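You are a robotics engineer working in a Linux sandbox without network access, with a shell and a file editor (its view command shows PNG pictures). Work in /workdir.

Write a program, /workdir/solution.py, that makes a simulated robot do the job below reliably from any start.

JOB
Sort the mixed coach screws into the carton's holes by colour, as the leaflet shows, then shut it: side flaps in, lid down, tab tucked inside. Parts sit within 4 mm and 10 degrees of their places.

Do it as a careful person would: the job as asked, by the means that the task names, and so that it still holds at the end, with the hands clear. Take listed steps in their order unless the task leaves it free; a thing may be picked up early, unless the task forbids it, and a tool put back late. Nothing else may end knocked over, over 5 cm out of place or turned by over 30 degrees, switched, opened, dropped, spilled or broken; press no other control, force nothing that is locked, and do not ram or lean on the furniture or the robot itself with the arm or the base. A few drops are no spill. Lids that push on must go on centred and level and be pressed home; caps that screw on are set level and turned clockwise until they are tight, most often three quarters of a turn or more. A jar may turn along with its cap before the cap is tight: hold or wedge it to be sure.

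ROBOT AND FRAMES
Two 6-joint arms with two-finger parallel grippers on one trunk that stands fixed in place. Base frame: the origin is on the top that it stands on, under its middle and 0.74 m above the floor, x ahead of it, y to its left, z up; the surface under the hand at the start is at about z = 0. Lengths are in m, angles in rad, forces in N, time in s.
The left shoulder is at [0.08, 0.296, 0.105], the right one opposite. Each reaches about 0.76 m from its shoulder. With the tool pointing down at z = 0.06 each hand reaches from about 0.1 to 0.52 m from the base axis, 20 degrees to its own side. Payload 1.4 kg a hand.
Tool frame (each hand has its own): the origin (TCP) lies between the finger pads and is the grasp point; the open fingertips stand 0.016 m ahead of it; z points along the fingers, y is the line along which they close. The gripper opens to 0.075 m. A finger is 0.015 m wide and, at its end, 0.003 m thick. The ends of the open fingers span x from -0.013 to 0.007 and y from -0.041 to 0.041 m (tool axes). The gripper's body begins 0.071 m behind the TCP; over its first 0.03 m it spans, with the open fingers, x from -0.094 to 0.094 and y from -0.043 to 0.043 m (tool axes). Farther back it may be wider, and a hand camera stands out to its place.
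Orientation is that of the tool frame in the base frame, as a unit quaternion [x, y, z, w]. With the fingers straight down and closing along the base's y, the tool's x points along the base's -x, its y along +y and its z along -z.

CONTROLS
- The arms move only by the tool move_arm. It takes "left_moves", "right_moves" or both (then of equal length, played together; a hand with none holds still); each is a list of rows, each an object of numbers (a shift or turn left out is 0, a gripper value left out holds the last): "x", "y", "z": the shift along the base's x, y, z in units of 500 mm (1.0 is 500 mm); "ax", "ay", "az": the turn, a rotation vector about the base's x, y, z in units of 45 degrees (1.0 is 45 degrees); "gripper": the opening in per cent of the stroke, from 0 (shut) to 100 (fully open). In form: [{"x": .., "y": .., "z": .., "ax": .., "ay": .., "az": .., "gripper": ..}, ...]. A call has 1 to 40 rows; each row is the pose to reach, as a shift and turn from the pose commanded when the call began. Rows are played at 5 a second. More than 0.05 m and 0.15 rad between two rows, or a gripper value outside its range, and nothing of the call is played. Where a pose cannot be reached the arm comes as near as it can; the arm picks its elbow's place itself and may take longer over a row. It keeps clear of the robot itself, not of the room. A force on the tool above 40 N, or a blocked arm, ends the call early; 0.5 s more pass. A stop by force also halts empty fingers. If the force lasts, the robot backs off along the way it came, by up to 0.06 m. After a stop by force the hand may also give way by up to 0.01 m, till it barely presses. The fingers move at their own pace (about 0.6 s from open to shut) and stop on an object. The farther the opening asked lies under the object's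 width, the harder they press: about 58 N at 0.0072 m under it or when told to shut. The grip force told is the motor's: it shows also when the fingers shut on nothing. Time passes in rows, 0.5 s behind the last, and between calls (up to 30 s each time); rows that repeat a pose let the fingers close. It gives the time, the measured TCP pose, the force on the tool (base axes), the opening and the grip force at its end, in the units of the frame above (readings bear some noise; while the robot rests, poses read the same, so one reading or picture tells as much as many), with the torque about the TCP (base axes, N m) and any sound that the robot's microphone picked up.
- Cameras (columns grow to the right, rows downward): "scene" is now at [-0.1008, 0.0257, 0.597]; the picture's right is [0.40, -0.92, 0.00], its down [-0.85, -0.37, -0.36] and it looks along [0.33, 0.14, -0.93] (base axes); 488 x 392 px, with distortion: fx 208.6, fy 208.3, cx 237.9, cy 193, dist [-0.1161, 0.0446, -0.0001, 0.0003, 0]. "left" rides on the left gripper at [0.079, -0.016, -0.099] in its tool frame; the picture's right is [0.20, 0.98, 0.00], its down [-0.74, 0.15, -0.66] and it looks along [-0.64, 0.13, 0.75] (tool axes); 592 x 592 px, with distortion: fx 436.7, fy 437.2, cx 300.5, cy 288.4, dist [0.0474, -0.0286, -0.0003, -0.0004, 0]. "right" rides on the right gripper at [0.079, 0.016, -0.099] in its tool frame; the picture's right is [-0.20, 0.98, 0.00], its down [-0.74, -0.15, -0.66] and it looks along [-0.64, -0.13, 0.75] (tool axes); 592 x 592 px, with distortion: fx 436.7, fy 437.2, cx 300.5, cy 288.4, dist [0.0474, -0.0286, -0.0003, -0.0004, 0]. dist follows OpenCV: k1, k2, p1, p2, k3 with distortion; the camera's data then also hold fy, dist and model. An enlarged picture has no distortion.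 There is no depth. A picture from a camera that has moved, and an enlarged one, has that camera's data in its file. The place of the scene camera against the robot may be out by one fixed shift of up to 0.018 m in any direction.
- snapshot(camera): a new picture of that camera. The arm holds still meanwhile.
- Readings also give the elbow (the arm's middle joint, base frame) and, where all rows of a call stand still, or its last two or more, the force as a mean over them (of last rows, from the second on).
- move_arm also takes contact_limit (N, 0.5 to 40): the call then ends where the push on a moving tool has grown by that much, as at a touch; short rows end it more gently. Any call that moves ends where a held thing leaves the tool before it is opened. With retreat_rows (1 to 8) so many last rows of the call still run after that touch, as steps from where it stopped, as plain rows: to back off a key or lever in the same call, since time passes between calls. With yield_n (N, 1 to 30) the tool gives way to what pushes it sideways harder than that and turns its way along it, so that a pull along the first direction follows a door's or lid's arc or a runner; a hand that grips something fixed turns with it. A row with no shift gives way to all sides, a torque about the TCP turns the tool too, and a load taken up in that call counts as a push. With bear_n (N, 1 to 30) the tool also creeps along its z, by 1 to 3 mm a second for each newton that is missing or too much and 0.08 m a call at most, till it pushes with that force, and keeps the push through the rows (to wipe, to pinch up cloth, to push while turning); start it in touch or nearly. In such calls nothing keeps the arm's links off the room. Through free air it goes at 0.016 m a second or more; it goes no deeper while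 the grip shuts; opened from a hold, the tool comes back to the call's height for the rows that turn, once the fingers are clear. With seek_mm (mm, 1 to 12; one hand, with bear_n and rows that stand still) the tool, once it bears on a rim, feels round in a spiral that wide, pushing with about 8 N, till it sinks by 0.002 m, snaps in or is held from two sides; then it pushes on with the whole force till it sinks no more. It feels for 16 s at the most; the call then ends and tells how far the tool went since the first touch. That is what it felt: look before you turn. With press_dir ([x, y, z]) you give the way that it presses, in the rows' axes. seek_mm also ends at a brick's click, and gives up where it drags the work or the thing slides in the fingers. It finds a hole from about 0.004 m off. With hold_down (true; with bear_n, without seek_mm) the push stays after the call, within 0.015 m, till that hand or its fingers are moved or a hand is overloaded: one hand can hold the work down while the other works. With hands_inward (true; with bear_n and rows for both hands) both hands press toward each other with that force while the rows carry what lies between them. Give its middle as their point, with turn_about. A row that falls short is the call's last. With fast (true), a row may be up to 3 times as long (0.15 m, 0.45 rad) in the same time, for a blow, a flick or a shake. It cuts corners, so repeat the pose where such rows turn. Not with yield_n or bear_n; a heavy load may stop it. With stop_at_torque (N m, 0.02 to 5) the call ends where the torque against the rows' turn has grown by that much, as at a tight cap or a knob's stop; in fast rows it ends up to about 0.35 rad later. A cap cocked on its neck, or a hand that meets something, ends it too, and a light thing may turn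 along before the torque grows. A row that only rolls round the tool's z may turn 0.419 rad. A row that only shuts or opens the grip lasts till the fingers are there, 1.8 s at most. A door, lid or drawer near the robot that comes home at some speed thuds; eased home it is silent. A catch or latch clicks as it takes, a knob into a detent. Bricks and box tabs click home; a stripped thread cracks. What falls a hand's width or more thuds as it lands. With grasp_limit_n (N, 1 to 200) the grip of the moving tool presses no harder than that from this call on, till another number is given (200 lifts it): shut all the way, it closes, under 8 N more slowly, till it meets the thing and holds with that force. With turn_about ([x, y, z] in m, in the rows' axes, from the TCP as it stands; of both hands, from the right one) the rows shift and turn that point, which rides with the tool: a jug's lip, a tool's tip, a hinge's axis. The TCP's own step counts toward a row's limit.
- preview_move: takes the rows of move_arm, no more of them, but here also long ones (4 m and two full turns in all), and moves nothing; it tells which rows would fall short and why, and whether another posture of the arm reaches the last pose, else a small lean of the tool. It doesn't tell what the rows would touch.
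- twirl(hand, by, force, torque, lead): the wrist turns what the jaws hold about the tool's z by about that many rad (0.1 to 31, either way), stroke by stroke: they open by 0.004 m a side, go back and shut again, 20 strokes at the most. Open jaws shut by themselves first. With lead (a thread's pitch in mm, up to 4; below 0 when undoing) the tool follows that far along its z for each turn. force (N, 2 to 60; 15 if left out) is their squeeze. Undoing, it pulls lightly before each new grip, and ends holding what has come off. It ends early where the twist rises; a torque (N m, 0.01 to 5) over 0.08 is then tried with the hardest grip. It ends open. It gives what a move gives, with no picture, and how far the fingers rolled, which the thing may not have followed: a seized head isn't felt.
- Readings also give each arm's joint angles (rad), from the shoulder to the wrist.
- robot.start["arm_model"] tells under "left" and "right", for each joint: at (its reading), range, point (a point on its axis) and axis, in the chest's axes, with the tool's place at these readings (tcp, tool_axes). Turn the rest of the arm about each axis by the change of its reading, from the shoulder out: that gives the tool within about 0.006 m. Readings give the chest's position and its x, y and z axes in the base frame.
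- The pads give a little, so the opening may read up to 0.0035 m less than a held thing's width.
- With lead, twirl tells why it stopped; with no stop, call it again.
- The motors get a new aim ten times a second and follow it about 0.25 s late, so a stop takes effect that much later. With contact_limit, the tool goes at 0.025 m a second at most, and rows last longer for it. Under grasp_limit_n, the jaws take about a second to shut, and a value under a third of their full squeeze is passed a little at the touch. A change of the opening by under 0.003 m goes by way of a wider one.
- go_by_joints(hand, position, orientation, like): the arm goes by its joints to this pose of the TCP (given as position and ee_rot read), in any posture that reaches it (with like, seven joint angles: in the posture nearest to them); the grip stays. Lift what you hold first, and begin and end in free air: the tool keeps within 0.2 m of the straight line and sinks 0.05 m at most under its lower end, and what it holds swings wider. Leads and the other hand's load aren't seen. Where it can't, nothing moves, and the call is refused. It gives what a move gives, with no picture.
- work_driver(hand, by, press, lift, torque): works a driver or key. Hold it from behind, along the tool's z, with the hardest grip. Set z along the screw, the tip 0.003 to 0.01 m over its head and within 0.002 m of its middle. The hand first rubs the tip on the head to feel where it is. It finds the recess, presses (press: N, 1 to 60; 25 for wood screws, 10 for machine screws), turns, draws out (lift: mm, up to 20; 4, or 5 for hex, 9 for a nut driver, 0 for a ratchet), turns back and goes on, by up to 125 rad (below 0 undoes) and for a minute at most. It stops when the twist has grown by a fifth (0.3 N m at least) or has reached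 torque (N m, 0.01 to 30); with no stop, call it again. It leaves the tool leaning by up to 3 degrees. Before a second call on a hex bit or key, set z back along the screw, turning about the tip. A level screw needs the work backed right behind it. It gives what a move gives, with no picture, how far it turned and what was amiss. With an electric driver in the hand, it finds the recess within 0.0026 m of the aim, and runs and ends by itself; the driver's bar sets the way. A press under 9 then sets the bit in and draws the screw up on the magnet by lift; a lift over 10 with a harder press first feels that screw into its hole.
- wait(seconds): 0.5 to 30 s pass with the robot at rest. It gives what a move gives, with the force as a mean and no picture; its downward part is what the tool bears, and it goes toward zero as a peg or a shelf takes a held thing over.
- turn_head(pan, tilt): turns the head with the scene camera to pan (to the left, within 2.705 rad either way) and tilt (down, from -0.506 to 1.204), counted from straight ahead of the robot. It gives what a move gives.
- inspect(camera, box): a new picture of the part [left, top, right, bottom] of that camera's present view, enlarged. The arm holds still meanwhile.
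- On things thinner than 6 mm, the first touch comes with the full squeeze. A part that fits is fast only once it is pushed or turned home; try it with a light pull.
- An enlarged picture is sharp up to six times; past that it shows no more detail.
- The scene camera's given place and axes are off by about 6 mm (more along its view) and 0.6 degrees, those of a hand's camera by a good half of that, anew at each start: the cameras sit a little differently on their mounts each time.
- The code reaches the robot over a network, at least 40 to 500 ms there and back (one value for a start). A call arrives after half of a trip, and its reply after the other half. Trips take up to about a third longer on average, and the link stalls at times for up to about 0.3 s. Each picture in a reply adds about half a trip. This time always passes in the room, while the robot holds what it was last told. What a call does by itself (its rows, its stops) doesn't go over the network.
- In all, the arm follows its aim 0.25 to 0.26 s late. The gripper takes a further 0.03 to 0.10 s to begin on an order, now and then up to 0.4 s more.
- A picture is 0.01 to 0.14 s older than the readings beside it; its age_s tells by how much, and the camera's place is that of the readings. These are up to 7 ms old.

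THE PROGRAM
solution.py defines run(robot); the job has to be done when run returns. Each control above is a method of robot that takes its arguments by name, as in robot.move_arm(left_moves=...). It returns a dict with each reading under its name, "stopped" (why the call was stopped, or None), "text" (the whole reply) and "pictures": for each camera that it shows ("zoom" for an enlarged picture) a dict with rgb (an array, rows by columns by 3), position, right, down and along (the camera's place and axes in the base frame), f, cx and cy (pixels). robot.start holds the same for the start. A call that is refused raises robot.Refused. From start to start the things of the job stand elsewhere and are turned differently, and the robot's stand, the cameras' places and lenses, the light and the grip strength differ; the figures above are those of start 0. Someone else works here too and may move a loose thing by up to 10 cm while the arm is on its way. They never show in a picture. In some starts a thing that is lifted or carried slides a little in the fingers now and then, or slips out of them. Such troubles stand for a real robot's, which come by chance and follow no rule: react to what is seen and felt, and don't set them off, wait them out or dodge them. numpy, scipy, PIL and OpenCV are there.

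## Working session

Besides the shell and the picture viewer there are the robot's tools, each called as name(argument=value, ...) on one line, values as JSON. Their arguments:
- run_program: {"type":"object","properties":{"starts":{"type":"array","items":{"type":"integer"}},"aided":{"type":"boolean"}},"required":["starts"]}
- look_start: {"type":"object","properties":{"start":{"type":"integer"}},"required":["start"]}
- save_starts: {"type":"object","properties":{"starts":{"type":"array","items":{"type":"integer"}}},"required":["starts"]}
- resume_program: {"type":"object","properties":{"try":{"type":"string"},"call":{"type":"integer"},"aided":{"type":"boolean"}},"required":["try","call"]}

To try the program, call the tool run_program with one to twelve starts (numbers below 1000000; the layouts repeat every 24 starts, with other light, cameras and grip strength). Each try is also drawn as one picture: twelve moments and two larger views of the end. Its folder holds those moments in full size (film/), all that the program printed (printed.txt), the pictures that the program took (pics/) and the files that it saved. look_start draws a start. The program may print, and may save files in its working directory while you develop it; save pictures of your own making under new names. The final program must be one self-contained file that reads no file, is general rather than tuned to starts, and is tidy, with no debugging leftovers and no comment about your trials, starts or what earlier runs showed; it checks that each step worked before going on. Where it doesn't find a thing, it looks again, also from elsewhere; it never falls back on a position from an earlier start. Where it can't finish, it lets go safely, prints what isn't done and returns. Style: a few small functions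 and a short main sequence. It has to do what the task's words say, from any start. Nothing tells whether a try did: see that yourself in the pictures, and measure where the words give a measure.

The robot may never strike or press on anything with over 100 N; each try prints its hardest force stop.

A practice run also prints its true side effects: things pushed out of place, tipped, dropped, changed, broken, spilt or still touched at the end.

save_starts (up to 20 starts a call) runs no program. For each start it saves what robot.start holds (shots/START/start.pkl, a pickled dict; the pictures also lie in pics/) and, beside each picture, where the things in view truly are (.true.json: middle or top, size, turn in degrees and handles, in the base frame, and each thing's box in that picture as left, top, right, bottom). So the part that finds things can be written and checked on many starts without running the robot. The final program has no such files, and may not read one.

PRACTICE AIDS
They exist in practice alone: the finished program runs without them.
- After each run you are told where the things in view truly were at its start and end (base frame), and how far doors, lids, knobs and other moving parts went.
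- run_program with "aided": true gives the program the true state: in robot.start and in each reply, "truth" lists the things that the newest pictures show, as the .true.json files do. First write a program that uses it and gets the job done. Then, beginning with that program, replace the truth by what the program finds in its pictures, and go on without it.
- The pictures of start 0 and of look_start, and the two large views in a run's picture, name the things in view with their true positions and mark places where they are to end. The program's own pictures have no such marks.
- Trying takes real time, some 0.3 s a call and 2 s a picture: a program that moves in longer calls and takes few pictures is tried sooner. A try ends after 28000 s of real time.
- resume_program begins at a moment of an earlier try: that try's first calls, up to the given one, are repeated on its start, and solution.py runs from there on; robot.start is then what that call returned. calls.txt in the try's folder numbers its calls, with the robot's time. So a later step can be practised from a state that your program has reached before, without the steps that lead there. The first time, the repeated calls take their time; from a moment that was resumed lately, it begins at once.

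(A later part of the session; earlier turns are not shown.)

View /tmp/a.png

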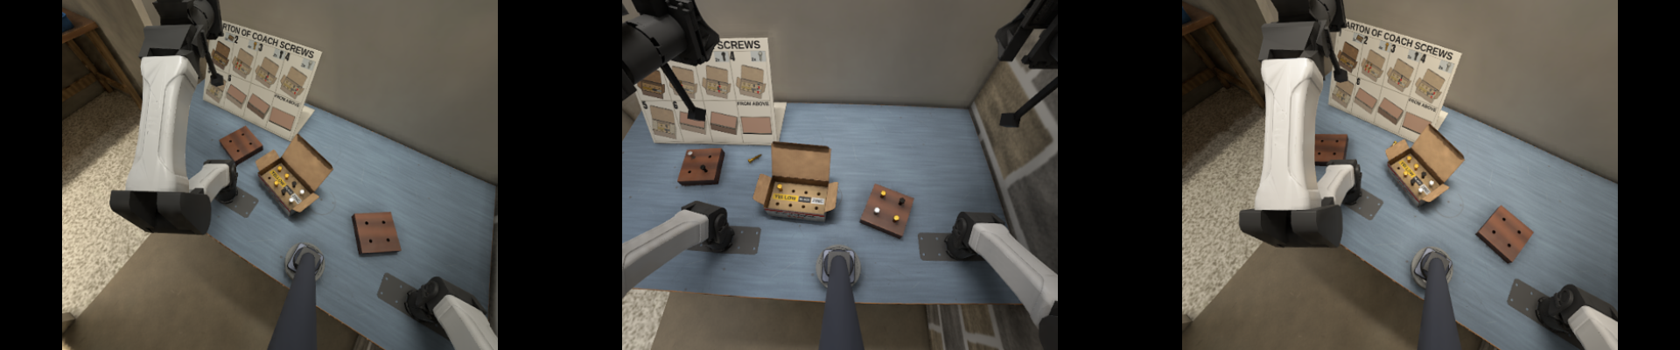

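```bash
cd /workdir; wc -l src/*.py; cat src/a_base.py src/e_things.py src/f_view.py
```

```text
  199 src/a_base.py
   61 src/b_kin.py
   53 src/c_belief.py
  140 src/d_arm.py
  152 src/e_things.py
  242 src/f_view.py
  135 src/g_scene.py
  205 src/h_sort.py
  145 src/i_shut.py
  133 src/j_fallen.py
   55 src/z_main.py
 1520 total
"""Sort coach screws into their carton by colour and shut the carton.

The scene camera finds the things and checks each step; the hand cameras guide the fingers.
Every picture of a known thing also refines the errors of the arms' readings and the cameras.
Lengths are in metres; the angles in the tables below and in attitude() are in degrees.
"""
import contextlib
import functools
import itertools
from collections import Counter

import cv2
import numpy as np
from scipy import ndimage
from scipy.spatial.distance import cdist
from scipy.spatial.transform import Rotation

MM = 0.001
DEG = np.pi / 180

# The carton's frame: x along the front to the right, y towards the lid, z up from the table.
HOLES = [np.array([x, y, 28.5]) * MM for x in (-51, -17, 17, 51) for y in (20, -20)]
HOLE_COLOURS = ["yellow"] * 4 + ["black"] * 2 + ["zinc"] * 2
INSERT_Z = 28.5 * MM
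CARDS = {"left": (39, 34.5), "right": (39, 34.5), "lid": (75, 86), "tab": (72, 15.3)}  # mm: half width, length
OPEN = {"left": 132, "right": 138, "lid": 128, "tab": 36}
AJAR, HOME = 35, 2.2  # where a creased flap or lid comes to rest, and the most that a shut lid stands open
# Tucking, stage by stage: the y of the front and of the rear fingertip, and their height (mm).
TUCK = ((-59, 13, 115), (-59, 13, 76), (-52, 16, 75.5), (-46, 19, 75), (-37.5, 21, 75), (-37.5, 21, 68),
        (-37.5, 21, 56), (-39.5, 21, 51), (-42.5, 21, 46), (-47, 21, 46), (-47, 21, 62), (-50, 21, 120))
TUCK_SHIFTS = (0, 1.5, -1.5, 3)  # mm along y, from one try to the next

# The blocks, and the screws, whose frame lies in the middle of the head with z down the shank.
BLOCK_HALF, BLOCK_Z = 55 * MM, 28 * MM
SOCKETS = [np.array([x, y, 28]) * MM for x in (-25, 25) for y in (-25, 25)]
HEAD_FLATS, HEAD_HALF, TIP = 13 * MM, 2.8 * MM, 43.2 * MM
HEAD_IN_BLOCK, HEAD_IN_CARTON = 49.2 * MM, 47.2 * MM

# The hand, in the tool frame.
STROKE = 75 * MM
FINGERTIP, FINGER_CORNER = np.array([0, 0, 16]) * MM, np.array([6, 0, 16]) * MM
GRIP_POINT = np.array([-2, 0, 6]) * MM
NIP_POINT = np.array([0, 0, 12]) * MM  # the grip point for a screw that lies flat
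PICK_GAP, RELEASE_GAP = 28 * MM, 20 * MM
# Taking a lying screw: the tool's heading, counted from the shank, and its lean.
NIPS = ((180, -20), (180, -30), (180, -5), (0, 40), (180, 10), (0, 25), (0, 10), (0, -10), (180, 25), (180, 40))
# Standing a screw up in a socket, stage by stage: the share of the way to upright, and how deep its tip is (mm).
STANDING = ((0, -25), (0, -5), (0, 7), (0.35, 9), (0.7, 11), (1, 13), (1, 21))
ROW_UNITS = np.array([0.5] * 3 + [np.pi / 4] * 3)
REST = {"left": np.array([-0.3, -0.8, 1.95, 0.5, 1.57, 0]), "right": np.array([0, -0.8, 1.95, 0.5, 1.57, 0])}

ATTEMPTS = 12
# The head's pan and the left arm's swing, one pair after the other while something is not seen.
LOOKOUTS = ((0.3, 0), (0.3, 0), (0.05, 0.5), (0.55, -0.25))


class Trouble(Exception):
    """A step did not work."""


# ---------------------------------------------------------------- geometry

def frame(position=(0, 0, 0), turn=(0, 0, 0)):
    """A 4 x 4 pose from a position and a rotation vector or matrix."""
    pose = np.eye(4)
    turn = np.asarray(turn, float)
    pose[:3, :3] = turn if turn.ndim == 2 else cv2.Rodrigues(turn)[0]
    pose[:3, 3] = position
    return pose


def inverse(pose):
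    return frame(-pose[:3, :3].T @ pose[:3, 3], pose[:3, :3].T)


def apply(pose, points):
    return np.asarray(points) @ pose[:3, :3].T + pose[:3, 3]


def on_table(x, y, yaw):
    return frame((x, y, 0), (0, 0, yaw))


def yaw_of(pose):
    return np.arctan2(pose[1, 0], pose[0, 0])


def raised(pose, height):
    return frame((0, 0, height)) @ pose


def difference(start, end):
    """Shift and rotation vector, in the outer frame's axes, that lead from one pose to another."""
    turn = Rotation.from_matrix(end[:3, :3] @ start[:3, :3].T).as_rotvec()
    return np.concatenate([end[:3, 3] - start[:3, 3], turn])


def moved(pose, step):
    return frame(pose[:3, 3] + step[:3], frame(turn=step[3:])[:3, :3] @ pose[:3, :3])


def attitude(heading, lean=0, roll=0):
    """The tool pointing down, its camera looking along `heading`, its fingers leant that way."""
    turn = Rotation.from_euler("ZYX", [heading, -lean, roll], degrees=True).as_matrix()
    return turn @ np.diag([-1.0, 1, -1])


def tool_at(point, turn, tool_point):
    """The tool pose with this rotation that brings a point of the tool to a place."""
    return frame(point - turn @ tool_point, turn)


def box(pose, low, high):
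    """A box between two corners (mm) of a frame, as its inverse pose and half sizes."""
    low, high = np.array(low) * MM, np.array(high) * MM
    return inverse(pose @ frame((low + high) / 2)), (high - low) / 2


def clearance(balls, boxes):
    """The least distance between balls (x, y, z, radius) and boxes."""
    poses, halves = map(np.array, zip(*boxes))
    local = balls[:, :3] @ poses[:, :3, :3].transpose(0, 2, 1) + poses[:, None, :3, 3]
    outside = np.abs(local) - halves[:, None]
    distance = np.linalg.norm(np.maximum(outside, 0), axis=2) + np.minimum(outside.max(2), 0)
    return (distance - balls[:, 3]).min()


def spacing(balls, others):
    """The least distance between two sets of balls."""
    return (cdist(balls[:, :3], others[:, :3]) - balls[:, 3:] - others[:, 3]).min()


def hidden(eye, points, boxes):
    """Which of the points a box hides from the eye."""
    result = np.zeros(len(points), bool)
    for pose, half in boxes:
        start = apply(pose, eye)
        ray = apply(pose, points) - start + 1e-9
        near, far = (-half - start) / ray, (half - start) / ray
        enter, leave = np.minimum(near, far).max(1), np.maximum(near, far).min(1)
        result |= (enter < leave) & (enter < 0.995) & (leave > 0)
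    return result


# ---------------------------------------------------------------- shapes

def hinge(part, angles):
    """The frame of a flap, the lid or the tab in the carton's: x along the fold, y along the card."""
    if part == "tab":
        return hinge("lid", angles) @ frame((0, CARDS["lid"][1] * MM, 0), ((angles["tab"] - 90) * DEG, 0, 0))
    place, yaw = {"left": ((-75, 0, 57), -90), "right": ((75, 0, 57), 90),
                  "lid": ((0, 45, 58), 180)}[part]
    return frame(np.array(place) * MM, (0, 0, yaw * DEG)) @ frame(turn=(angles[part] * DEG, 0, 0))


def screw_boxes(screw):
    return [box(screw, (-7.5, -6.5, -2.8), (7.5, 6.5, 2.8)), box(screw, (-4, -4, 0), (4, 4, 43))]


def upright(pose, place, height):
    """The pose of a screw that stands at a place of a thing, its flats facing the thing's x."""
    return pose @ frame((*place[:2], height), attitude(90))


def lying(pose, head, yaw):
    """The pose of a screw that lies on a thing, its tip pointing along `yaw`."""
    return pose @ frame(head, (0, 0, yaw)) @ frame(turn=(0, 94 * DEG, 0))


@functools.lru_cache
def hand_balls(gap, side):
    """Balls that fill the fingers, the gripper's body and the camera, in the tool frame."""
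    balls = []
    for back in (2.5, 7, 13, 20, 28, 37, 47, 58, 70):
        thick = np.interp(back, (0, 28, 80), (2.5, 7, 28))
        edge = np.interp(back, (0, 22, 55, 61, 71), (-5.5, -24, -54, -64, -95))
        radius = max(0.6 * thick, 2.5)
        for x in np.linspace(edge + radius, 6 - radius, int((6 - edge) / (1.7 * radius)) + 1):
            balls += [(x, way * (gap / MM + thick) / 2, 16 - back, radius) for way in (-1, 1)]
    wide = max(gap / MM / 2 + 14, 34)
    balls += [(x, y, -80, 17) for x in np.linspace(-81, -7, 4) for y in np.linspace(-wide, wide, 4)]
    balls += [(-44, 0, z, 32) for z in (-110, -145, -180)]
    out = 1 if side == "right" else -1
    balls += [(x, out * (x + 44) / 7.3, -116, 9) for x in (0, 20, 40, 60)] + [(88, out * 18, -111, 20)]
    return np.array(balls) * MM


SURROUNDINGS = [box(np.eye(4), *corners) for corners in (
    ((-900, -900, -50), (900, 900, 0)),  # the table
    ((-50, -50, 0), (50, 50, 25)), ((-25, -25, 0), (25, 25, 600)),  # the scene camera's pole
    ((25, 265, 0), (95, 335, 70)), ((25, -335, 0), (95, -265, 70)),  # the arms' feet
    ((540, -900, 0), (900, 900, 900)), ((-900, -900, 0), (900, -445, 900)))]  # the ends of the work space
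UNKNOWN_PLACE = (0.05, 0.05, 0.3)
SCREW_BALLS = np.array([(0, 0, 0, 7.5)] + [(0, 0, z, 4) for z in (10, 17, 24, 31, 39)]) * MM


def placed(pose, balls):
    return np.c_[apply(pose, balls[:, :3]), balls[:, 3]]



# ---------------------------------------------------------------- things

def trace(corners, step=3):
    """Short pieces of edge along a line through corners (mm). Seen from outside, the side on
    their right is the lighter one."""
    corners, pieces = np.array(corners, float), []
    for start, end in zip(corners, corners[1:]):
        count = max(1, round(np.linalg.norm(end - start) / step))
        shares = ((np.arange(count) + 0.5) / count)[:, None, None] + [[0], [0.001]]
        pieces.append(start + shares * (end - start))
    return np.concatenate(pieces) * MM


def patch(left, right, near, far, z, dark=True):
    """The edge of a rectangle (mm) that is darker or lighter than what lies around it."""
    corners = [(left, near, z), (right, near, z), (right, far, z), (left, far, z), (left, near, z)]
    return trace(corners if dark else corners[::-1])


def ring(centre, radius, count=12):
    """The edge of a dark disc."""
    angles = np.arange(count)[:, None] * 2 * np.pi / count + [0, 0.01]
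    return centre + radius * np.dstack([np.cos(angles), np.sin(angles), 0 * angles])


# The edges that the carton is known by. Those of the lid and the tab are given in the lid's frame.
HOLE_RIMS = [ring(place, 4.5 * MM) for place in HOLES]
LABELS = [patch(-68.4, -0.6, -8, 8, 28.5), patch(1, 33, -8, 8, 28.5), patch(35, 68.2, -8, 8, 28.5, dark=False)]
FRONT_STRIPE = apply(frame(turn=(90 * DEG, 0, 0)), patch(-74.5, 74.5, 39.6, 50.2, 45.2))
LID_PRINT = np.concatenate([trace([(-75.3, 75, 1.3), (-75.3, 0, 1.3), (75.3, 0, 1.3), (75.3, 75, 1.3)]),
                            patch(-73.4, 73.4, 10.5, 26.3, 1.3)])
TAB_FOLD, TAB_EDGE = trace([(-62, 86, 1), (62, 86, 1)]), trace([(-62, 95.6, -12), (62, 95.6, -12)])
# Where the colour of a screw and of the carton's insert is read.
HEAD_SPOTS = np.vstack([ring((0, 0, -HEAD_HALF), radius * MM)[:, 0] for radius in (2, 3.5, 5)])
SHANK_SPOTS = np.vstack([ring((0, 0, depth * MM), 2.5 * MM, 6)[:, 0] for depth in range(0, 20, 3)])
INSERT_SPOTS = np.array([(x * MM, y * MM, INSERT_Z) for x in (-34, 0, 34) for y in (-14, 14, 30)])
PLAN = np.dstack(np.meshgrid(*[np.arange(-150, 151) * MM] * 2))  # where a fallen screw is sought around a thing


def blueness(rgb):
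    """Tells the table from card and wood, and their lit faces from the dark ones."""
    return (rgb[..., 2] - rgb[..., 0]) / (rgb.mean(2) / 2 + rgb.mean() / 2 + 5)


class Thing:
    """Something on the table, with edges for the cameras to find and boxes for the arms to avoid."""

    contrast, covered = staticmethod(blueness), False

    def __init__(self, belief, name):
        self.belief, self.name, self.screws = belief, name, {}
        self.names = (name,)  # the entries of the belief that the place of its edges depends on

    @property
    def pose(self):
        return on_table(*self.belief[self.name])

    def floor(self, places):
        """Where the middle of a screw's head is if it lies at these places (x, y), on the thing or beside it."""
        return np.concatenate([places, 5.5 * MM + BLOCK_Z * (np.abs(places) < self.half).all(-1, keepdims=True)], -1)


class Block(Thing):
    """A block with four sockets; `screws` gives the colour of the screw in each full one."""

    half, radius, level, tile, turns = BLOCK_HALF, 90 * MM, BLOCK_Z, 0.16, np.arange(-135, -45, 6) * DEG
    EDGE = trace([(55, -53, 0), (55, 53, 0)])

    def screw(self, socket):
        return upright(self.pose, SOCKETS[socket], HEAD_IN_BLOCK)

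    def edges(self, eye, belief):
        sides = []
        for side in (frame(turn=(0, 0, quarter * np.pi / 2)) for quarter in range(4)):
            face = (eye @ side[:3, 0] - BLOCK_HALF) / eye[2]  # how much of this side shows
            for height in (BLOCK_Z,) if face < 0.01 else (BLOCK_Z, 0) if face > 0.15 else ():
                sides.append(apply(side, self.EDGE + (0, 0, height)))
        return np.concatenate(sides)

    def boxes(self, pose):
        return [box(pose, (-54.9, -54.9, 0.1), (54.9, 54.9, 27.9))] + [
            part for socket in self.screws for part in screw_boxes(upright(pose, SOCKETS[socket], HEAD_IN_BLOCK))]


class Carton(Thing):
    """The carton; `screws` gives the colour in each full hole, `flaps` how far each flap is open."""

    half, radius, tile, turns = (75 * MM, 45 * MM), 90 * MM, 0.32, np.arange(-160, -20, 5) * DEG

    def __init__(self, belief, name):
        super().__init__(belief, name)
        self.names, self.flaps = (name, "lid"), {part: OPEN[part] for part in ("left", "right")}
        self.shifts = itertools.cycle(TUCK_SHIFTS)
        self.expect_lid(OPEN["lid"])

    def expect_lid(self, angle):
        self.belief.reset("lid", angle * DEG, [4 * DEG])

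    @property
    def angles(self):
        return {**OPEN, **self.flaps, "lid": self.belief["lid"][0] / DEG}

    @property
    def covered(self):
        """Whether the lid hides the inside, so that the carton is known by the lid's print."""
        return self.angles["lid"] < 60

    @property
    def level(self):
        return 70 * MM if self.covered else INSERT_Z

    def contrast(self, rgb):
        return blueness(rgb) if self.covered else np.log(rgb[..., 2] + 10)

    def free_holes(self, colour):
        return [hole for hole, name in enumerate(HOLE_COLOURS) if name == colour and hole not in self.screws]

    def screw(self, hole):
        return upright(self.pose, HOLES[hole], HEAD_IN_CARTON)

    def edges(self, eye, belief):
        if not self.covered:
            return np.concatenate([rim for hole, rim in enumerate(HOLE_RIMS) if hole not in self.screws] + LABELS)
        lid = hinge("lid", {"lid": belief["lid"][0] / DEG})
        if eye[1] > -0.1:
            return apply(lid, LID_PRINT)
        end = TAB_EDGE if self.angles["lid"] > 15 else TAB_FOLD
        return np.concatenate([apply(lid, LID_PRINT), apply(lid, end), FRONT_STRIPE])

    def boxes(self, pose, without=None):
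        walls = [box(pose, (-75, y, 0), (75, y + 1, 56)) for y in (-45, 44)]
        walls += [box(pose, (x, -45, 0), (x + 1, 45, 56)) for x in (-75, 74)]
        cards = [box(pose @ hinge(part, self.angles), (-half, 0, -0.5), (half, length, 0.5))
                 for part, (half, length) in CARDS.items() if part != without]
        return [box(pose, (-75, -45, 0), (75, 45, 28))] + walls + cards + [
            part for hole in self.screws for part in screw_boxes(upright(pose, HOLES[hole], HEAD_IN_CARTON))]


class Leaflet(Thing):
    """The leaflet on its stand; its frame lies in the middle of its lower edge."""

    radius, level, tile, turns = 350 * MM, 0, 0.16, np.arange(-120, -58, 3) * DEG
    SHEET = frame(turn=(63 * DEG, 0, 0))
    EDGE = apply(SHEET, trace([(-210, 100, 0), (-210, 0, 0), (210, 0, 0), (210, 100, 0)], 6))

    def edges(self, eye, belief):
        return self.EDGE

    def boxes(self, pose):
        return [box(pose @ self.SHEET, (-209, 1, -40), (209, 297, -1))]


# ---------------------------------------------------------------- seeing

def camera_pose(picture):
    turn = np.array([picture[axis] for axis in ("right", "down", "along")]).T
    return frame(picture["position"], Rotation.from_matrix(turn).as_matrix())


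def sample(image, pixels):
    return ndimage.map_coordinates(image, (pixels[..., 1], pixels[..., 0]), order=1, mode="nearest")


def normals(pieces):
    """Unit vectors to the lighter side of pieces of edge in a picture."""
    along = pieces[:, 1] - pieces[:, 0]
    return along[:, ::-1] * (-1, 1) / np.linalg.norm(along, axis=1, keepdims=True)


def grain(images):
    """The edges in some images as complex numbers, whose angle is twice that of the slope."""
    down, right = np.nan_to_num(np.gradient(images, axis=(1, 2)))
    return ((right + 1j * down) ** 2).sum(0)


def screw_outline(change):
    """The best match of a lying screw in the change between two plans: its score, head (x, y) and yaw."""
    change = change - np.nanmedian(change, axis=(1, 2), keepdims=True)
    tint = np.nan_to_num(np.clip(np.linalg.norm(change - 0.8 * change.mean(0), axis=0) / 0.12 - 1, -1, 1))
    edges, matches = grain(change) / (np.abs(grain(change)) + 0.01), []
    for yaw in np.arange(0, 360, 5) * DEG:
        along, across = np.moveaxis(PLAN[100:-100, 100:-100] @ frame(turn=(0, 0, yaw))[:2, :2], 2, 0) / MM
        shape = np.abs(across) < np.interp(along, (-3.2, -3, 3, 3.2, 35, 43), (0, 7, 7, 4, 4, 0))
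        shape = cv2.GaussianBlur(shape / shape.sum(), None, 0.7)
        outline = 1.5 * grain([shape]) / np.abs(grain([shape])).sum()
        scores = sum(cv2.filter2D(image, -1, model, borderType=cv2.BORDER_CONSTANT)
                     for image, model in ((tint, shape), (edges.real, outline.real), (edges.imag, outline.imag)))
        _, score, _, (column, row) = cv2.minMaxLoc(scores)
        matches.append((score, PLAN[row, column], yaw))
    return max(matches, key=lambda match: match[0])


class View:
    """A picture and the camera that took it: the scene camera, or that of an arm."""

    def __init__(self, scene, picture, arm=None):
        self.scene, self.arm = scene, arm
        self.names = (arm.side + " camera", arm.side) if arm else ("scene camera",)
        self.rgb, self.stated = picture["rgb"].astype(np.float32), camera_pose(picture)
        if arm:  # count the camera's stated place from the tool
            self.joints, self.stated = arm.joints, inverse(arm.chain.pose(arm.joints)) @ self.stated
        self.focal = np.array([picture["f"], picture.get("fy", picture["f"])])
        self.centre, self.dist = np.array([picture["cx"], picture["cy"]]), picture.get("dist", (0, 0))
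        self.free = self.free_of(np.vstack([a.balls(a.joints, held=a.held) for a in scene.arms.values()]))

    def pose(self, belief=None):
        belief = belief or self.scene.belief
        pose = self.stated @ frame(*belief[self.names[0]].reshape(2, 3))
        return self.arm.chain.pose(self.joints, belief[self.arm.side]) @ pose if self.arm else pose

    def pixels(self, points, belief=None):
        local = apply(inverse(self.pose(belief)), points)
        flat = local[..., :2] / np.maximum(local[..., 2:], MM)
        square = np.minimum((flat ** 2).sum(-1, keepdims=True), 3)
        return flat * (1 + self.dist[0] * square + self.dist[1] * square ** 2) * self.focal + self.centre

    def scale(self, points, belief=None):
        """Pixels a metre at these points."""
        return self.focal[0] / np.maximum(apply(inverse(self.pose(belief)), points)[..., 2], MM)

    def free_of(self, balls):
        """A mask of the pixels that these balls do not cover."""
        free = np.pad(np.ones(np.array(self.rgb.shape[:2]) - 8, np.uint8), 4)
        for pixel, scale, radius in zip(self.pixels(balls[:, :3]), self.scale(balls[:, :3]), balls[:, 3]):
            if self.focal[0] / scale > radius + 15 * MM:
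                cv2.circle(free, tuple(map(int, pixel)), int(scale * (radius + 2 * MM)), 0, -1)
        return free

    def shows(self, points, belief=None):
        """Which of the points lie in the picture and not behind an arm."""
        return sample(self.free, self.pixels(points, belief)) > 0

    def search(self, thing, centre, reach, turns):
        """The best match of a thing's edges within reach of a place, as its score and x, y, yaw."""
        cell, eye, middle = thing.radius / 60, self.pose()[:3, 3], np.array([*centre, thing.level])
        steps = np.arange(-int(reach / cell) - 60, int(reach / cell) + 61) * cell
        places = middle + np.dstack(np.meshgrid(steps, -steps, [0]))
        pixels = self.pixels(places)
        blur = max(0.5, self.scale(middle) * cell / 2)
        plan = sample(cv2.GaussianBlur(thing.contrast(self.rgb), None, min(blur, 6)), pixels)
        covered = hidden(eye, places.reshape(-1, 3), self.scene.boxes(without=thing)).reshape(plan.shape)
        free = (sample(self.free, pixels) * ~ndimage.binary_dilation(covered, iterations=2)).astype(np.float32)
        slope = np.dstack(np.gradient(cv2.GaussianBlur(plan, None, 1.0))[::-1])
        slope *= free[..., None] / np.sqrt((slope ** 2).sum(2, keepdims=True) + 0.03 ** 2)
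        best = (-np.inf, None)
        for turn in turns:
            pose = on_table(*centre, turn)
            edges = apply(pose, thing.edges(apply(inverse(pose), eye), self.scene.belief))
            edges = edges[~hidden(eye, edges[:, 0], thing.boxes(pose))]
            edges = eye + (edges - eye) * (eye[2] - thing.level) / (eye[2] - edges[..., 2:])
            pieces = (edges - middle)[..., :2] * (1, -1) / cell + 60
            pieces, model = pieces[np.abs(pieces[:, 0] - 60).max(1) < 60], np.zeros((121, 121, 2), np.float32)
            np.add.at(model, tuple(pieces[:, 0].round().astype(int).T[::-1]), normals(pieces))
            seen = cv2.matchTemplate(free, np.linalg.norm(model, axis=2), cv2.TM_CCORR)
            scores = cv2.matchTemplate(slope, model, cv2.TM_CCORR) / np.sqrt(np.maximum(seen, 0) + 10)
            _, score, _, (column, row) = cv2.minMaxLoc(scores)
            if score > best[0]:
                best = score, np.array([centre[0] + steps[column + 60], centre[1] - steps[row + 60], turn])
        return best

    def match(self, image, edges, belief, reach):
        """Where edges (base frame) show in the picture: the pixels, normals, and which were found."""
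        pieces, span = self.pixels(edges, belief), max(1.5, reach * np.median(self.scale(edges[:, 0], belief)))
        across, steps = normals(pieces), np.arange(-int(4 * span) - 4, int(4 * span) + 5) / 4
        profile = sample(image, pieces[:, :1] + steps[:, None] * across[:, None])
        rise, steps = profile[:, 8:] - profile[:, :-8], steps[4:-4]
        peak = (rise * (1 - 0.3 * (steps / span) ** 2)).argmax(1)
        found = (rise.max(1) > 0.08) & (peak > 0) & (peak < len(steps) - 1)
        return pieces[:, 0] + steps[peak, None] * across, across, found

    def fit(self, thing, prior, reaches=(4 * MM, 2.5 * MM, 1.5 * MM, 1 * MM)):
        """Refine a belief by the thing's edges. Gives it, and the count and share of edges that fit."""
        image, belief, good = cv2.GaussianBlur(thing.contrast(self.rgb), None, 0.8), prior, []
        others = self.scene.boxes(without=thing)
        for reach in reaches:
            pose, eye = on_table(*belief[thing.name]), self.pose(belief)[:3, 3]
            model = functools.partial(thing.edges, apply(inverse(pose), eye))
            edges = apply(pose, model(belief))
            screens = others if thing.covered else others + thing.boxes(pose)
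            shown = self.shows(edges[:, 0], belief) & ~hidden(eye, edges[:, 0], screens)
            targets, across, found = self.match(image, edges, belief, reach)
            found &= shown
            if found.sum() < 12:
                return prior, 0, 0
            scale = np.median(self.scale(edges[:, 0], belief))
            noise = (0.3 + 0.1 * MM * scale) * np.sqrt(found.sum() / 12)

            def misfit(trial):
                pixels = self.pixels(apply(on_table(*trial[thing.name]), model(trial)[found, 0]), trial)
                return ((pixels - targets[found]) * across[found]).sum(1) / noise

            tolerance = max(0.7, reach * scale / 2.5) / noise
            belief, _ = prior.given(misfit, self.names + thing.names, belief, tolerance)
            good = np.abs(misfit(belief)) < 1.5 * tolerance
        return belief, good.sum(), good.sum() / shown.sum()

    def follow(self, thing, reach, turn):
        """The best fit of a thing near its believed place, whether it has stayed there or not."""
        place = self.scene.belief[thing.name]
        _, seen = self.search(thing, place[:2], reach, place[2] + np.arange(-turn, turn + 0.01, 2.5 * DEG))
        marks = np.array([(x, y, thing.level) for x in (-0.04, 0.04) for y in (-0.03, 0.03)])
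        pixels = self.pixels(apply(on_table(*seen), marks))
        noise = 4 * MM * self.scale(apply(on_table(*seen), marks))[:, None]

        def misfit(trial):
            return ((self.pixels(apply(on_table(*trial[thing.name]), marks), trial) - pixels) / noise).ravel()

        stayed, shifted = self.scene.belief.copy(), self.scene.belief.copy()
        stayed.drift(thing.name, (0.2 * MM, 0.2 * MM, 0.1 * DEG))
        shifted.reset(thing.name, seen, UNKNOWN_PLACE)
        fitted, count, share = None, 0, 0
        for belief in (stayed, shifted):
            rough, surprise = belief.given(misfit, (*self.names, thing.name))
            if surprise < 4 and share < 0.85:
                result = self.fit(thing, rough)
                self.scene.note("locate", self.names[-1], thing.name, *result[1:], surprise, "MOVED" * (belief is shifted))
                if result[1] > 1.15 * count:
                    fitted, count, share = result
        return fitted, count, share

    def locate(self, thing, reach=30 * MM, turn=10 * DEG):
        """Find a thing near its believed place and learn from that. Tells whether it was found."""
        fitted, count, share = self.follow(thing, reach, turn)
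        if count < 20 or share < 0.55:
            return False
        if share < 0.85 and np.prod(self.follow(thing, 110 * MM, 15 * DEG)[1:]) > 1.25 * count * share:
            return False  # it has been moved, and only a part of its pattern fits here
        self.scene.belief.adopt(fitted)
        return True

    def gauge_lid(self, carton):
        """Get a first idea of how far the lid of a covered carton stands open."""
        x, y, yaw = self.scene.belief[carton.name]

        def score(angle):
            carton.expect_lid(angle)
            return self.search(carton, (x, y), 30 * MM, yaw + np.arange(-10, 11, 2.5) * DEG)[0]

        carton.expect_lid(max(range(0, 56, 4), key=score))

    def colours(self, points):
        return np.array([sample(channel, self.pixels(points)) for channel in np.moveaxis(self.rgb, 2, 0)]) + 10

    def plan(self, thing):
        """The colours on and around a thing, as seen from above in its frame; nan where they are hidden."""
        points = apply(thing.pose, thing.floor(PLAN))
        covered = hidden(self.pose()[:3, 3], points.reshape(-1, 3), self.scene.boxes()).reshape(PLAN.shape[:2])
        along, behind, _ = np.moveaxis(apply(inverse(self.scene.leaflet.pose), points), 2, 0) / MM
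        covered |= (np.abs(along) < 230) & (behind > -20)  # the leaflet's edge could pass for a screw
        covered = ndimage.binary_dilation(covered | ~self.shows(points))
        return np.where(covered, np.nan, np.log(self.colours(points), dtype=float))

    def screw_colour(self, screw, wood):
        """The name of the colour of a screw that stands on something brown; None if no screw is there."""
        _, green, blue = self.colours(apply(screw, np.vstack([HEAD_SPOTS, SHANK_SPOTS])))
        if np.percentile(1 - blue / green, 90) > 0.47:  # glare may whiten the head, but not the shank
            return "yellow"
        red, green, _ = np.median(self.colours(apply(screw, HEAD_SPOTS)), axis=1)
        return None if green < 0.83 * red else "zinc" if green > 0.8 * wood[0] else "black"

    def hole_is_filled(self, carton, hole):
        """Whether something other than the insert shows where the head of a screw belongs."""
        insert = np.median(self.colours(apply(carton.pose, INSERT_SPOTS)), axis=1, keepdims=True)
        change = np.log(self.colours(apply(carton.screw(hole), HEAD_SPOTS)) / insert)
        self.scene.note("filled", hole, np.median(np.linalg.norm(change - 0.6 * change.mean(0), axis=0)))
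        return np.median(np.linalg.norm(change - 0.6 * change.mean(0), axis=0)) > 0.15

    def flap_is_folded(self, carton, part):
        """Whether a flap shows its white outside over the carton, in contrast to the lid's brown inside."""
        shades = []
        for card, angle in ((part, AJAR), ("lid", carton.angles["lid"])):
            points = [(x * MM, y * MM, 0) for x in range(-30, 31, 10) for y in (14, 20, 26)]
            red, _, blue = self.colours(apply(carton.pose @ hinge(card, {card: angle}), points))
            shades.append(np.median(blue / red))
        self.scene.note("flap", part, shades[0] / shades[1])
        return shades[0] > 1.2 * shades[1]

    def fingertips(self, backdrop):
        """Learn how a hand's camera sits from where the open fingertips darken a view taken with shut fingers."""
        belief, arm, shade = self.scene.belief, self.arm, (self.rgb.max(2) + 1) / (backdrop.rgb.max(2) + 1)
        tips = apply(arm.pose, [(6 * MM, way * (arm.gap / 2 + 1.4 * MM), 15 * MM) for way in (-1, 1)])
        seen = []
        for left, top in self.pixels(tips).astype(int) - 45:
            window = cv2.resize(shade[top:top + 90, left:left + 90], None, fx=4, fy=4)
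            labels, _ = ndimage.label(window < (np.percentile(window, 2) + np.median(window)) / 2)
            rows, columns = np.nonzero(labels == 1 + np.bincount(labels.ravel())[1:].argmax())
            seen.append((left + (columns[rows < rows.min() + 8].mean() + 0.5) / 4 - 0.5, top + rows.min() / 4 - 0.5))
        fitted, surprise = belief.given(lambda trial: (self.pixels(tips, trial) - seen).ravel() / 0.8, self.names[:1])
        self.scene.note("tips", self.names[1], surprise, fitted[self.names[0]][:3] / MM)
        if surprise < 4.5:
            belief.adopt(fitted)
        return surprise < 4.5
```

```bash
cd /workdir; cat src/g_scene.py src/j_fallen.py src/z_main.py
```

```text
class Scene:
    """The robot and the things around it."""

    def __init__(self, robot):
        self.robot, self.belief, self.things = robot, Belief(), []
        self.belief.reset("scene camera", 0, [10 * MM] * 3 + [0.7 * DEG] * 3)
        self.arms = {side: Arm(self, side) for side in ("left", "right")}
        self.carton, self.leaflet = Carton(self.belief, "carton"), Leaflet(self.belief, "leaflet")
        self.blocks = [Block(self.belief, name) for name in ("first block", "second block")]
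        self.overview, self.swing = None, 0
        self.tidy = {}  # the things' plans while no screw lay about

    def note(self, *words):
        pass

    def boxes(self, without=None):
        return [part for thing in self.things if thing is not without for part in thing.boxes(thing.pose)]

    def nearest_arm(self, thing):
        return self.arms["left" if thing.pose[1, 3] > self.carton.pose[1, 3] else "right"]

    def obstacles(self, arm, without=None, resting=False):
        """The boxes and the balls that an arm has to keep clear of."""
        other, = (other for other in self.arms.values() if other is not arm)
        return SURROUNDINGS + self.boxes(without), other.balls(REST[other.side] if resting else other.joints)

    def play(self, paths, gap=None, **options):
        """Move the arms along paths of joint angles. Tells whether a touch ended the move."""
        count = max(map(len, paths.values()))
        paths = {arm: [arm.joints] + path + path[-1:] * (count - len(path)) for arm, path in paths.items()}
        for first in range(0, count, 40):
            moves = {arm.side + "_moves": arm.rows(path[first:first + 41], gap) for arm, path in paths.items()}
            reply = self.robot.move_arm(**moves, **options)
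            for arm in self.arms.values():
                arm.read(reply)
            if reply["stopped"] and "contact_limit" in options:
                return True
            if reply["stopped"] or "out of reach" in reply["text"]:
                raise Trouble(f"a move ended early: {reply['stopped'] or 'out of reach'}")
        return False

    def look(self, arm=None):
        name = arm.side if arm else "scene"
        return View(self, self.robot.snapshot(camera=name)["pictures"][name], arm)

    def zoom(self, centre, radius):
        """An enlarged picture of a place from the scene camera."""
        size = np.array(self.overview.rgb.shape[1::-1])
        half = size * np.clip(radius * self.overview.scale(centre) / size[1], 1 / 12, 0.5)
        middle = np.clip(self.overview.pixels(centre), half, size - half)
        reply = self.robot.inspect(camera="scene", box=[int(value) for value in (*(middle - half), *(middle + half))])
        return View(self, reply["pictures"]["zoom"])

    def sight(self, thing):
        """Look closely at a thing with the scene camera. Gives the view, or None if the thing is not there."""
        view = self.zoom(apply(thing.pose, (0, 0, thing.level)), thing.radius + 20 * MM)
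        if thing.covered:
            view.gauge_lid(thing)
        return view if view.locate(thing) else None

    def find(self, thing):
        """Look for a thing all over the table with the scene camera, and add it to the known ones."""
        places = itertools.product(np.arange(0.06, 0.38, thing.tile) + thing.tile / 2,
                                   np.arange(-0.38, 0.58, thing.tile) + thing.tile / 2)
        matches = [self.overview.search(thing, place, 0.55 * thing.tile, thing.turns) for place in places]
        if thing.name in self.belief.slots:  # favour the place where it was
            score, place = self.overview.search(thing, self.belief[thing.name][:2], 15 * MM, thing.turns)
            matches.append((1.3 * score, place))
        ranked = [place for _, place in sorted(matches, key=lambda match: -match[0])
                  if all(np.linalg.norm(place[:2] - other.pose[:2, 3]) > 0.09 for other in self.things)]
        for place in ranked[:4]:
            self.belief.reset(thing.name, place, UNKNOWN_PLACE)
            if self.sight(thing):
                self.things.append(thing)
                return
        raise Trouble(f"the {thing.name} is not to be seen")

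    def rest(self, but=None):
        """Stand the arms up. If neither is to work, the left one swings aside as the lookout asks."""
        for side, swing in (("right", 0), ("left", 0 if but else self.swing)):
            if self.arms[side] is not but:
                self.arms[side].rest(swing)

    def survey(self, pan, swing):
        """Find the things, with the arms out of the way."""
        self.swing = swing
        self.rest()
        self.robot.turn_head(pan=pan, tilt=1.05)
        self.belief.drift("scene camera", [3 * MM] * 3 + [0.2 * DEG] * 3)
        self.overview, self.things = self.look(), []
        for thing in (self.carton, *self.blocks, self.leaflet):
            self.find(thing)

    def lost(self):
        """The colours of the screws that are not known to stand in a block or in the carton."""
        standing = Counter(colour for thing in (self.carton, *self.blocks) for colour in thing.screws.values())
        return list((Counter(HOLE_COLOURS) - standing).elements())

    def count(self):
        """See which screws stand in the blocks, and whether a lost one has dropped into its hole."""
        for block in self.blocks:
            view = self.zoom(apply(block.pose, (0, 0, BLOCK_Z)), 75 * MM)
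            wood = np.median(view.colours(apply(block.pose, ring((0, 0, BLOCK_Z), 45 * MM, 24)[:, 0])), axis=1)
            colours = [view.screw_colour(block.screw(socket), wood) for socket in range(len(SOCKETS))]
            block.screws = {socket: colour for socket, colour in enumerate(colours) if colour}
            self.note("colours", block.screws)
        for colour in self.lost() if self.tidy else ():
            view = self.review()
            filled = [hole for hole in self.carton.free_holes(colour) if view.hole_is_filled(self.carton, hole)]
            self.carton.screws.update(dict.fromkeys(filled[:1], colour))
        if not self.tidy and not self.lost():
            self.tidy = {thing: self.plan(thing) for thing in (self.carton, *self.blocks)}

    def plan(self, thing):
        return self.zoom(apply(thing.pose, (0, 0, BLOCK_Z)), 160 * MM).plan(thing)

    def stray(self):
        """The likeliest place of a lost screw: its score, the thing by which it lies, and its pose."""
        best = (0, None, None)
        for thing, before in self.tidy.items() if self.lost() else ():
            score, head, yaw = screw_outline(self.plan(thing) - before)
            if score > best[0]:
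                height = thing.floor(head + 12 * MM * np.array([np.cos(yaw), np.sin(yaw)]))[2]
                best = score, thing, lying(thing.pose, (*head, height), yaw)
        return best

    def review(self):
        """A view of the carton from the scene camera, with the arms out of the way."""
        self.rest()
        self.belief.drift(self.carton.name, (4 * MM, 4 * MM, 2 * DEG))
        if view := self.sight(self.carton):
            return view
        raise Trouble("the carton is not where it was")


# ---------------------------------------------------------------- fallen screws

def take_ways(screw, grips):
    """Ways to get some grips on a lying screw. Fingers that come askew or aside bring it in line as they shut."""
    for aside, roll, swing, (arm, nip, depth) in itertools.product((0, 4, -4), (0, 15, -15), (0, 22, -22), grips):
        turn = Rotation.from_euler("xz", (swing, roll), degrees=True).as_matrix()
        tool = screw @ frame((0, aside * MM, depth * MM), turn) @ inverse(nipped(nip))
        poses = [tool @ frame((0, 0, -way * MM)) for way in (55, 30, 15, 4)]
        yield arm, (15 if depth else 20) * MM, poses, nipped(nip, depth)


def nipped(nip, depth=0):
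    """The pose in the tool frame of a lying screw that is taken so far (mm) from its head."""
    return frame(NIP_POINT, attitude(*nip).T) @ lying(np.eye(4), (-depth * MM, 0, 0), 0)


def take_ease(way):
    """How well the fingers get at a lying screw and shut on nothing else."""
    arm, gap, poses, _ = way
    obstacles = arm.scene.obstacles(arm, resting=True)
    opened = ease(arm, poses[::-1], obstacles, gap, wanted=2 * MM)
    if opened <= 0:
        return opened
    ahead = (2 - abs(arm.solve(poses[0])[0])) / 0.4  # an arm that reaches backwards finds no free way there
    return min(opened, ahead, ease(arm, poses, obstacles, 8 * MM, wanted=2 * MM))


def stand_ways(arm, held):
    """The tip of a screw held by its head into the mouth of a free socket, then its head over it and down."""
    head, shank = held[:3, 3], held[:3, 2]
    leans = sorted(range(-15, 56, 10), key=lambda lean: attitude(0, lean)[2] @ shank)
    for lean, heading, block, socket in itertools.product(leans, range(-135, 136, 30), arm.scene.blocks, range(4)):
        turn = attitude(heading, lean)
        if socket not in block.screws and turn[2] @ shank < -np.cos(33 * DEG):
            axes = [turn @ shank * (1 - share) + (0, 0, -share) for share, _ in STANDING]
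            heads = [apply(block.pose, SOCKETS[socket]) - axis / np.linalg.norm(axis) * (TIP - depth * MM)
                     for axis, (_, depth) in zip(axes, STANDING)]
            yield arm, held, block, [tool_at(place, turn, head) for place in heads]


def lay_ways(arm, held, for_good):
    """A held screw flat on a block, best in sight, so that a grip gets it from which it can be stood up.

    If it is laid down for good, any place on or beside a block will do.
    """
    scene, ready, places = arm.scene, ready_grips(arm.scene), []
    outs = (46, -4, 120) if for_good else (46, -4)  # mm from the block's middle to the screw's head
    for out, block, yaw in itertools.product(outs, scene.blocks, np.arange(4) * np.pi / 2):
        screw = lying(block.pose, block.floor(-out * MM * np.array([np.cos(yaw), np.sin(yaw)])), yaw)
        places.append((scene.overview.shows(apply(screw, SCREW_BALLS[:, :3])).all(), block, screw))
    for _, block, screw in sorted(places, key=lambda place: not place[0]):
        if for_good or any(take_ease(way) > 0.5 for way in take_ways(screw, ready)):
            yield arm, held, block, [raised(screw, height * MM) @ inverse(held) for height in (35, 12, 2)]


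def put_ease(way):
    """How well a held screw is brought to a block."""
    arm, held, _, poses = way
    obstacles = arm.scene.obstacles(arm, resting=True)
    start = ease(arm, poses[:1], obstacles, RELEASE_GAP, held, MM)
    lifted = [raised(pose, 2 * MM) for pose in poses]
    return start > 0 and min(start, ease(arm, lifted, obstacles, RELEASE_GAP, None, MM))


def ready_grips(scene):
    """The grips (arm, nip, depth) on a lying screw from which it can be stood up."""
    return [(arm, nip, 0) for nip in NIPS for arm in scene.arms.values()
            if any(put_ease(way) > 0.5 for way in stand_ways(arm, nipped(nip)))]


def take_up(scene, thing, screw):
    """Take up a screw that lies on or beside a thing. Gives the arm that holds it."""
    grips = ready_grips(scene)
    if not any(take_ease(way) > 0.15 for way in take_ways(screw, grips)):
        grips = list(itertools.product(scene.arms.values(), NIPS, (0, 24, 32)))
    arm, gap, poses, held = easiest(take_ways(screw, grips), take_ease, "no hand gets at the fallen screw")
    arm.scene.note("take", arm.side, heading_of(poses[-1]), poses[-1][2, 1], held[:3, 3] / MM)
    *places, lies = (inverse(thing.pose) @ pose for pose in (*poses, screw))
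    far, _, near, close = approach(arm, thing, gap, places, exactly=True)
    if arm.go(near, step=5 * MM, contact_limit=15):
        raise Trouble("the fingers met something above the fallen screw")
    arm.settle(near)
    arm.go(close @ frame((0, 0, 5.5 * MM)), step=2.5 * MM)
    arm.scene.note("down", arm.force, difference(close @ frame((0, 0, 4 * MM)), arm.pose)[:3] / MM)
    held[[0, 2], 3] = apply(inverse(arm.pose) @ thing.pose, lies[:3, 3])[[0, 2]]
    arm.grip(0)
    arm.scene.note("nipped", arm.gap, held[:3, 3] / MM)
    if not 4 * MM < arm.gap < 16 * MM:
        arm.grip(gap)
        raise Trouble("the fingers did not get the fallen screw")
    arm.held = held
    arm.go(far, step=5 * MM)
    return arm


def put_down(arm, for_good=False):
    """Stand the held screw in a socket, or else lay it down."""
    by_head = arm.gap > 10 * MM
    ways = itertools.chain(stand_ways(arm, arm.held) if by_head else (), lay_ways(arm, arm.held, for_good))
    _, _, block, poses = easiest(ways, put_ease, "no block is in reach")
    arm.scene.note("put", block.name, len(poses), heading_of(poses[0]), (poses[0] @ arm.held)[:3, 2])
    poses = approach(arm, block, None, [inverse(block.pose) @ pose for pose in poses], exactly=True)
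    arm.settle(poses[1])
    arm.grip(0, force=4)  # so that the head can swivel between the fingers
    arm.scene.note("loose", arm.gap, apply(arm.pose @ arm.held, (0, 0, 0.0202)) / MM, np.arccos(-(arm.pose @ arm.held)[2, 2]) / DEG)
    arm.go(*poses[2:], step=2.5 * MM)
    arm.scene.note("stood", arm.gap, arm.force)
    arm.held = None
    arm.grip(RELEASE_GAP)
    arm.go(above(arm, arm.pose))


def empty_hands(scene, for_good=False):
    for arm in scene.arms.values():
        if arm.held is not None:
            put_down(arm, for_good)


def gather(scene):
    """Account for all the screws. One that has fallen goes back into a block."""
    for _ in range(5):
        scene.rest()
        score, thing, screw = scene.stray()
        scene.note("fallen", score, thing and thing.name, thing and apply(inverse(thing.pose), screw[:3, 3]) / MM)
        if score < 1.4 or screw[2, 3] < BLOCK_Z:  # one that lies on a thing might be counted as standing
            scene.count()
        if score < 1.1 or not scene.lost():
            break
        put_down(take_up(scene, thing, screw))
    if scene.lost():
        raise Trouble("not every screw is to be seen")


# ---------------------------------------------------------------- the job

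def stand_up(scene):
    """Draw both hands back and up, away from the things, and find their cameras' places."""
    paths = {}
    for side, arm in scene.arms.items():
        drawn_back = np.r_[arm.joints[0], -0.5, arm.joints[2:]]
        paths[arm] = arm.glide(arm.joints, drawn_back) + arm.glide(drawn_back, REST[side])
    scene.play(paths, 0)
    for arm in scene.arms.values():
        backdrop = scene.look(arm)
        arm.grip(STROKE)
        scene.look(arm).fingertips(backdrop)


def withdraw(scene):
    """Lift the hands off whatever they were at, and stand the arms up."""
    for arm in scene.arms.values():
        arm.shunned.append(arm.joints)
        if arm.pose[2, 3] < 0.1:
            arm.go(above(arm, arm.pose, least=0))
    scene.rest()


def give_up(scene):
    """Let go safely and tell what is not done."""
    for step in (withdraw, functools.partial(empty_hands, for_good=True), withdraw):
        with contextlib.suppress(Trouble, scene.robot.Refused):
            step(scene)
    missing = [colour for hole, colour in enumerate(HOLE_COLOURS) if hole not in scene.carton.screws]
    print(f"Not done: the carton is not shut. Screws still to sort: {', '.join(missing) or 'none'}.")


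def run(robot):
    scene, lookouts = Scene(robot), itertools.cycle(LOOKOUTS)
    for attempt in range(ATTEMPTS):
        try:
            if attempt:
                withdraw(scene)
            else:
                stand_up(scene)
            scene.survey(*next(lookouts))
            empty_hands(scene)
            gather(scene)
            lookouts = itertools.cycle(LOOKOUTS)
            sort(scene)
            shut(scene)
            print("The screws are sorted and the carton is shut.")
            return
        except (Trouble, robot.Refused) as trouble:
            print(f"Looking things over again: {trouble}.")
            scene.note("TROUBLE", trouble)
    give_up(scene)
```

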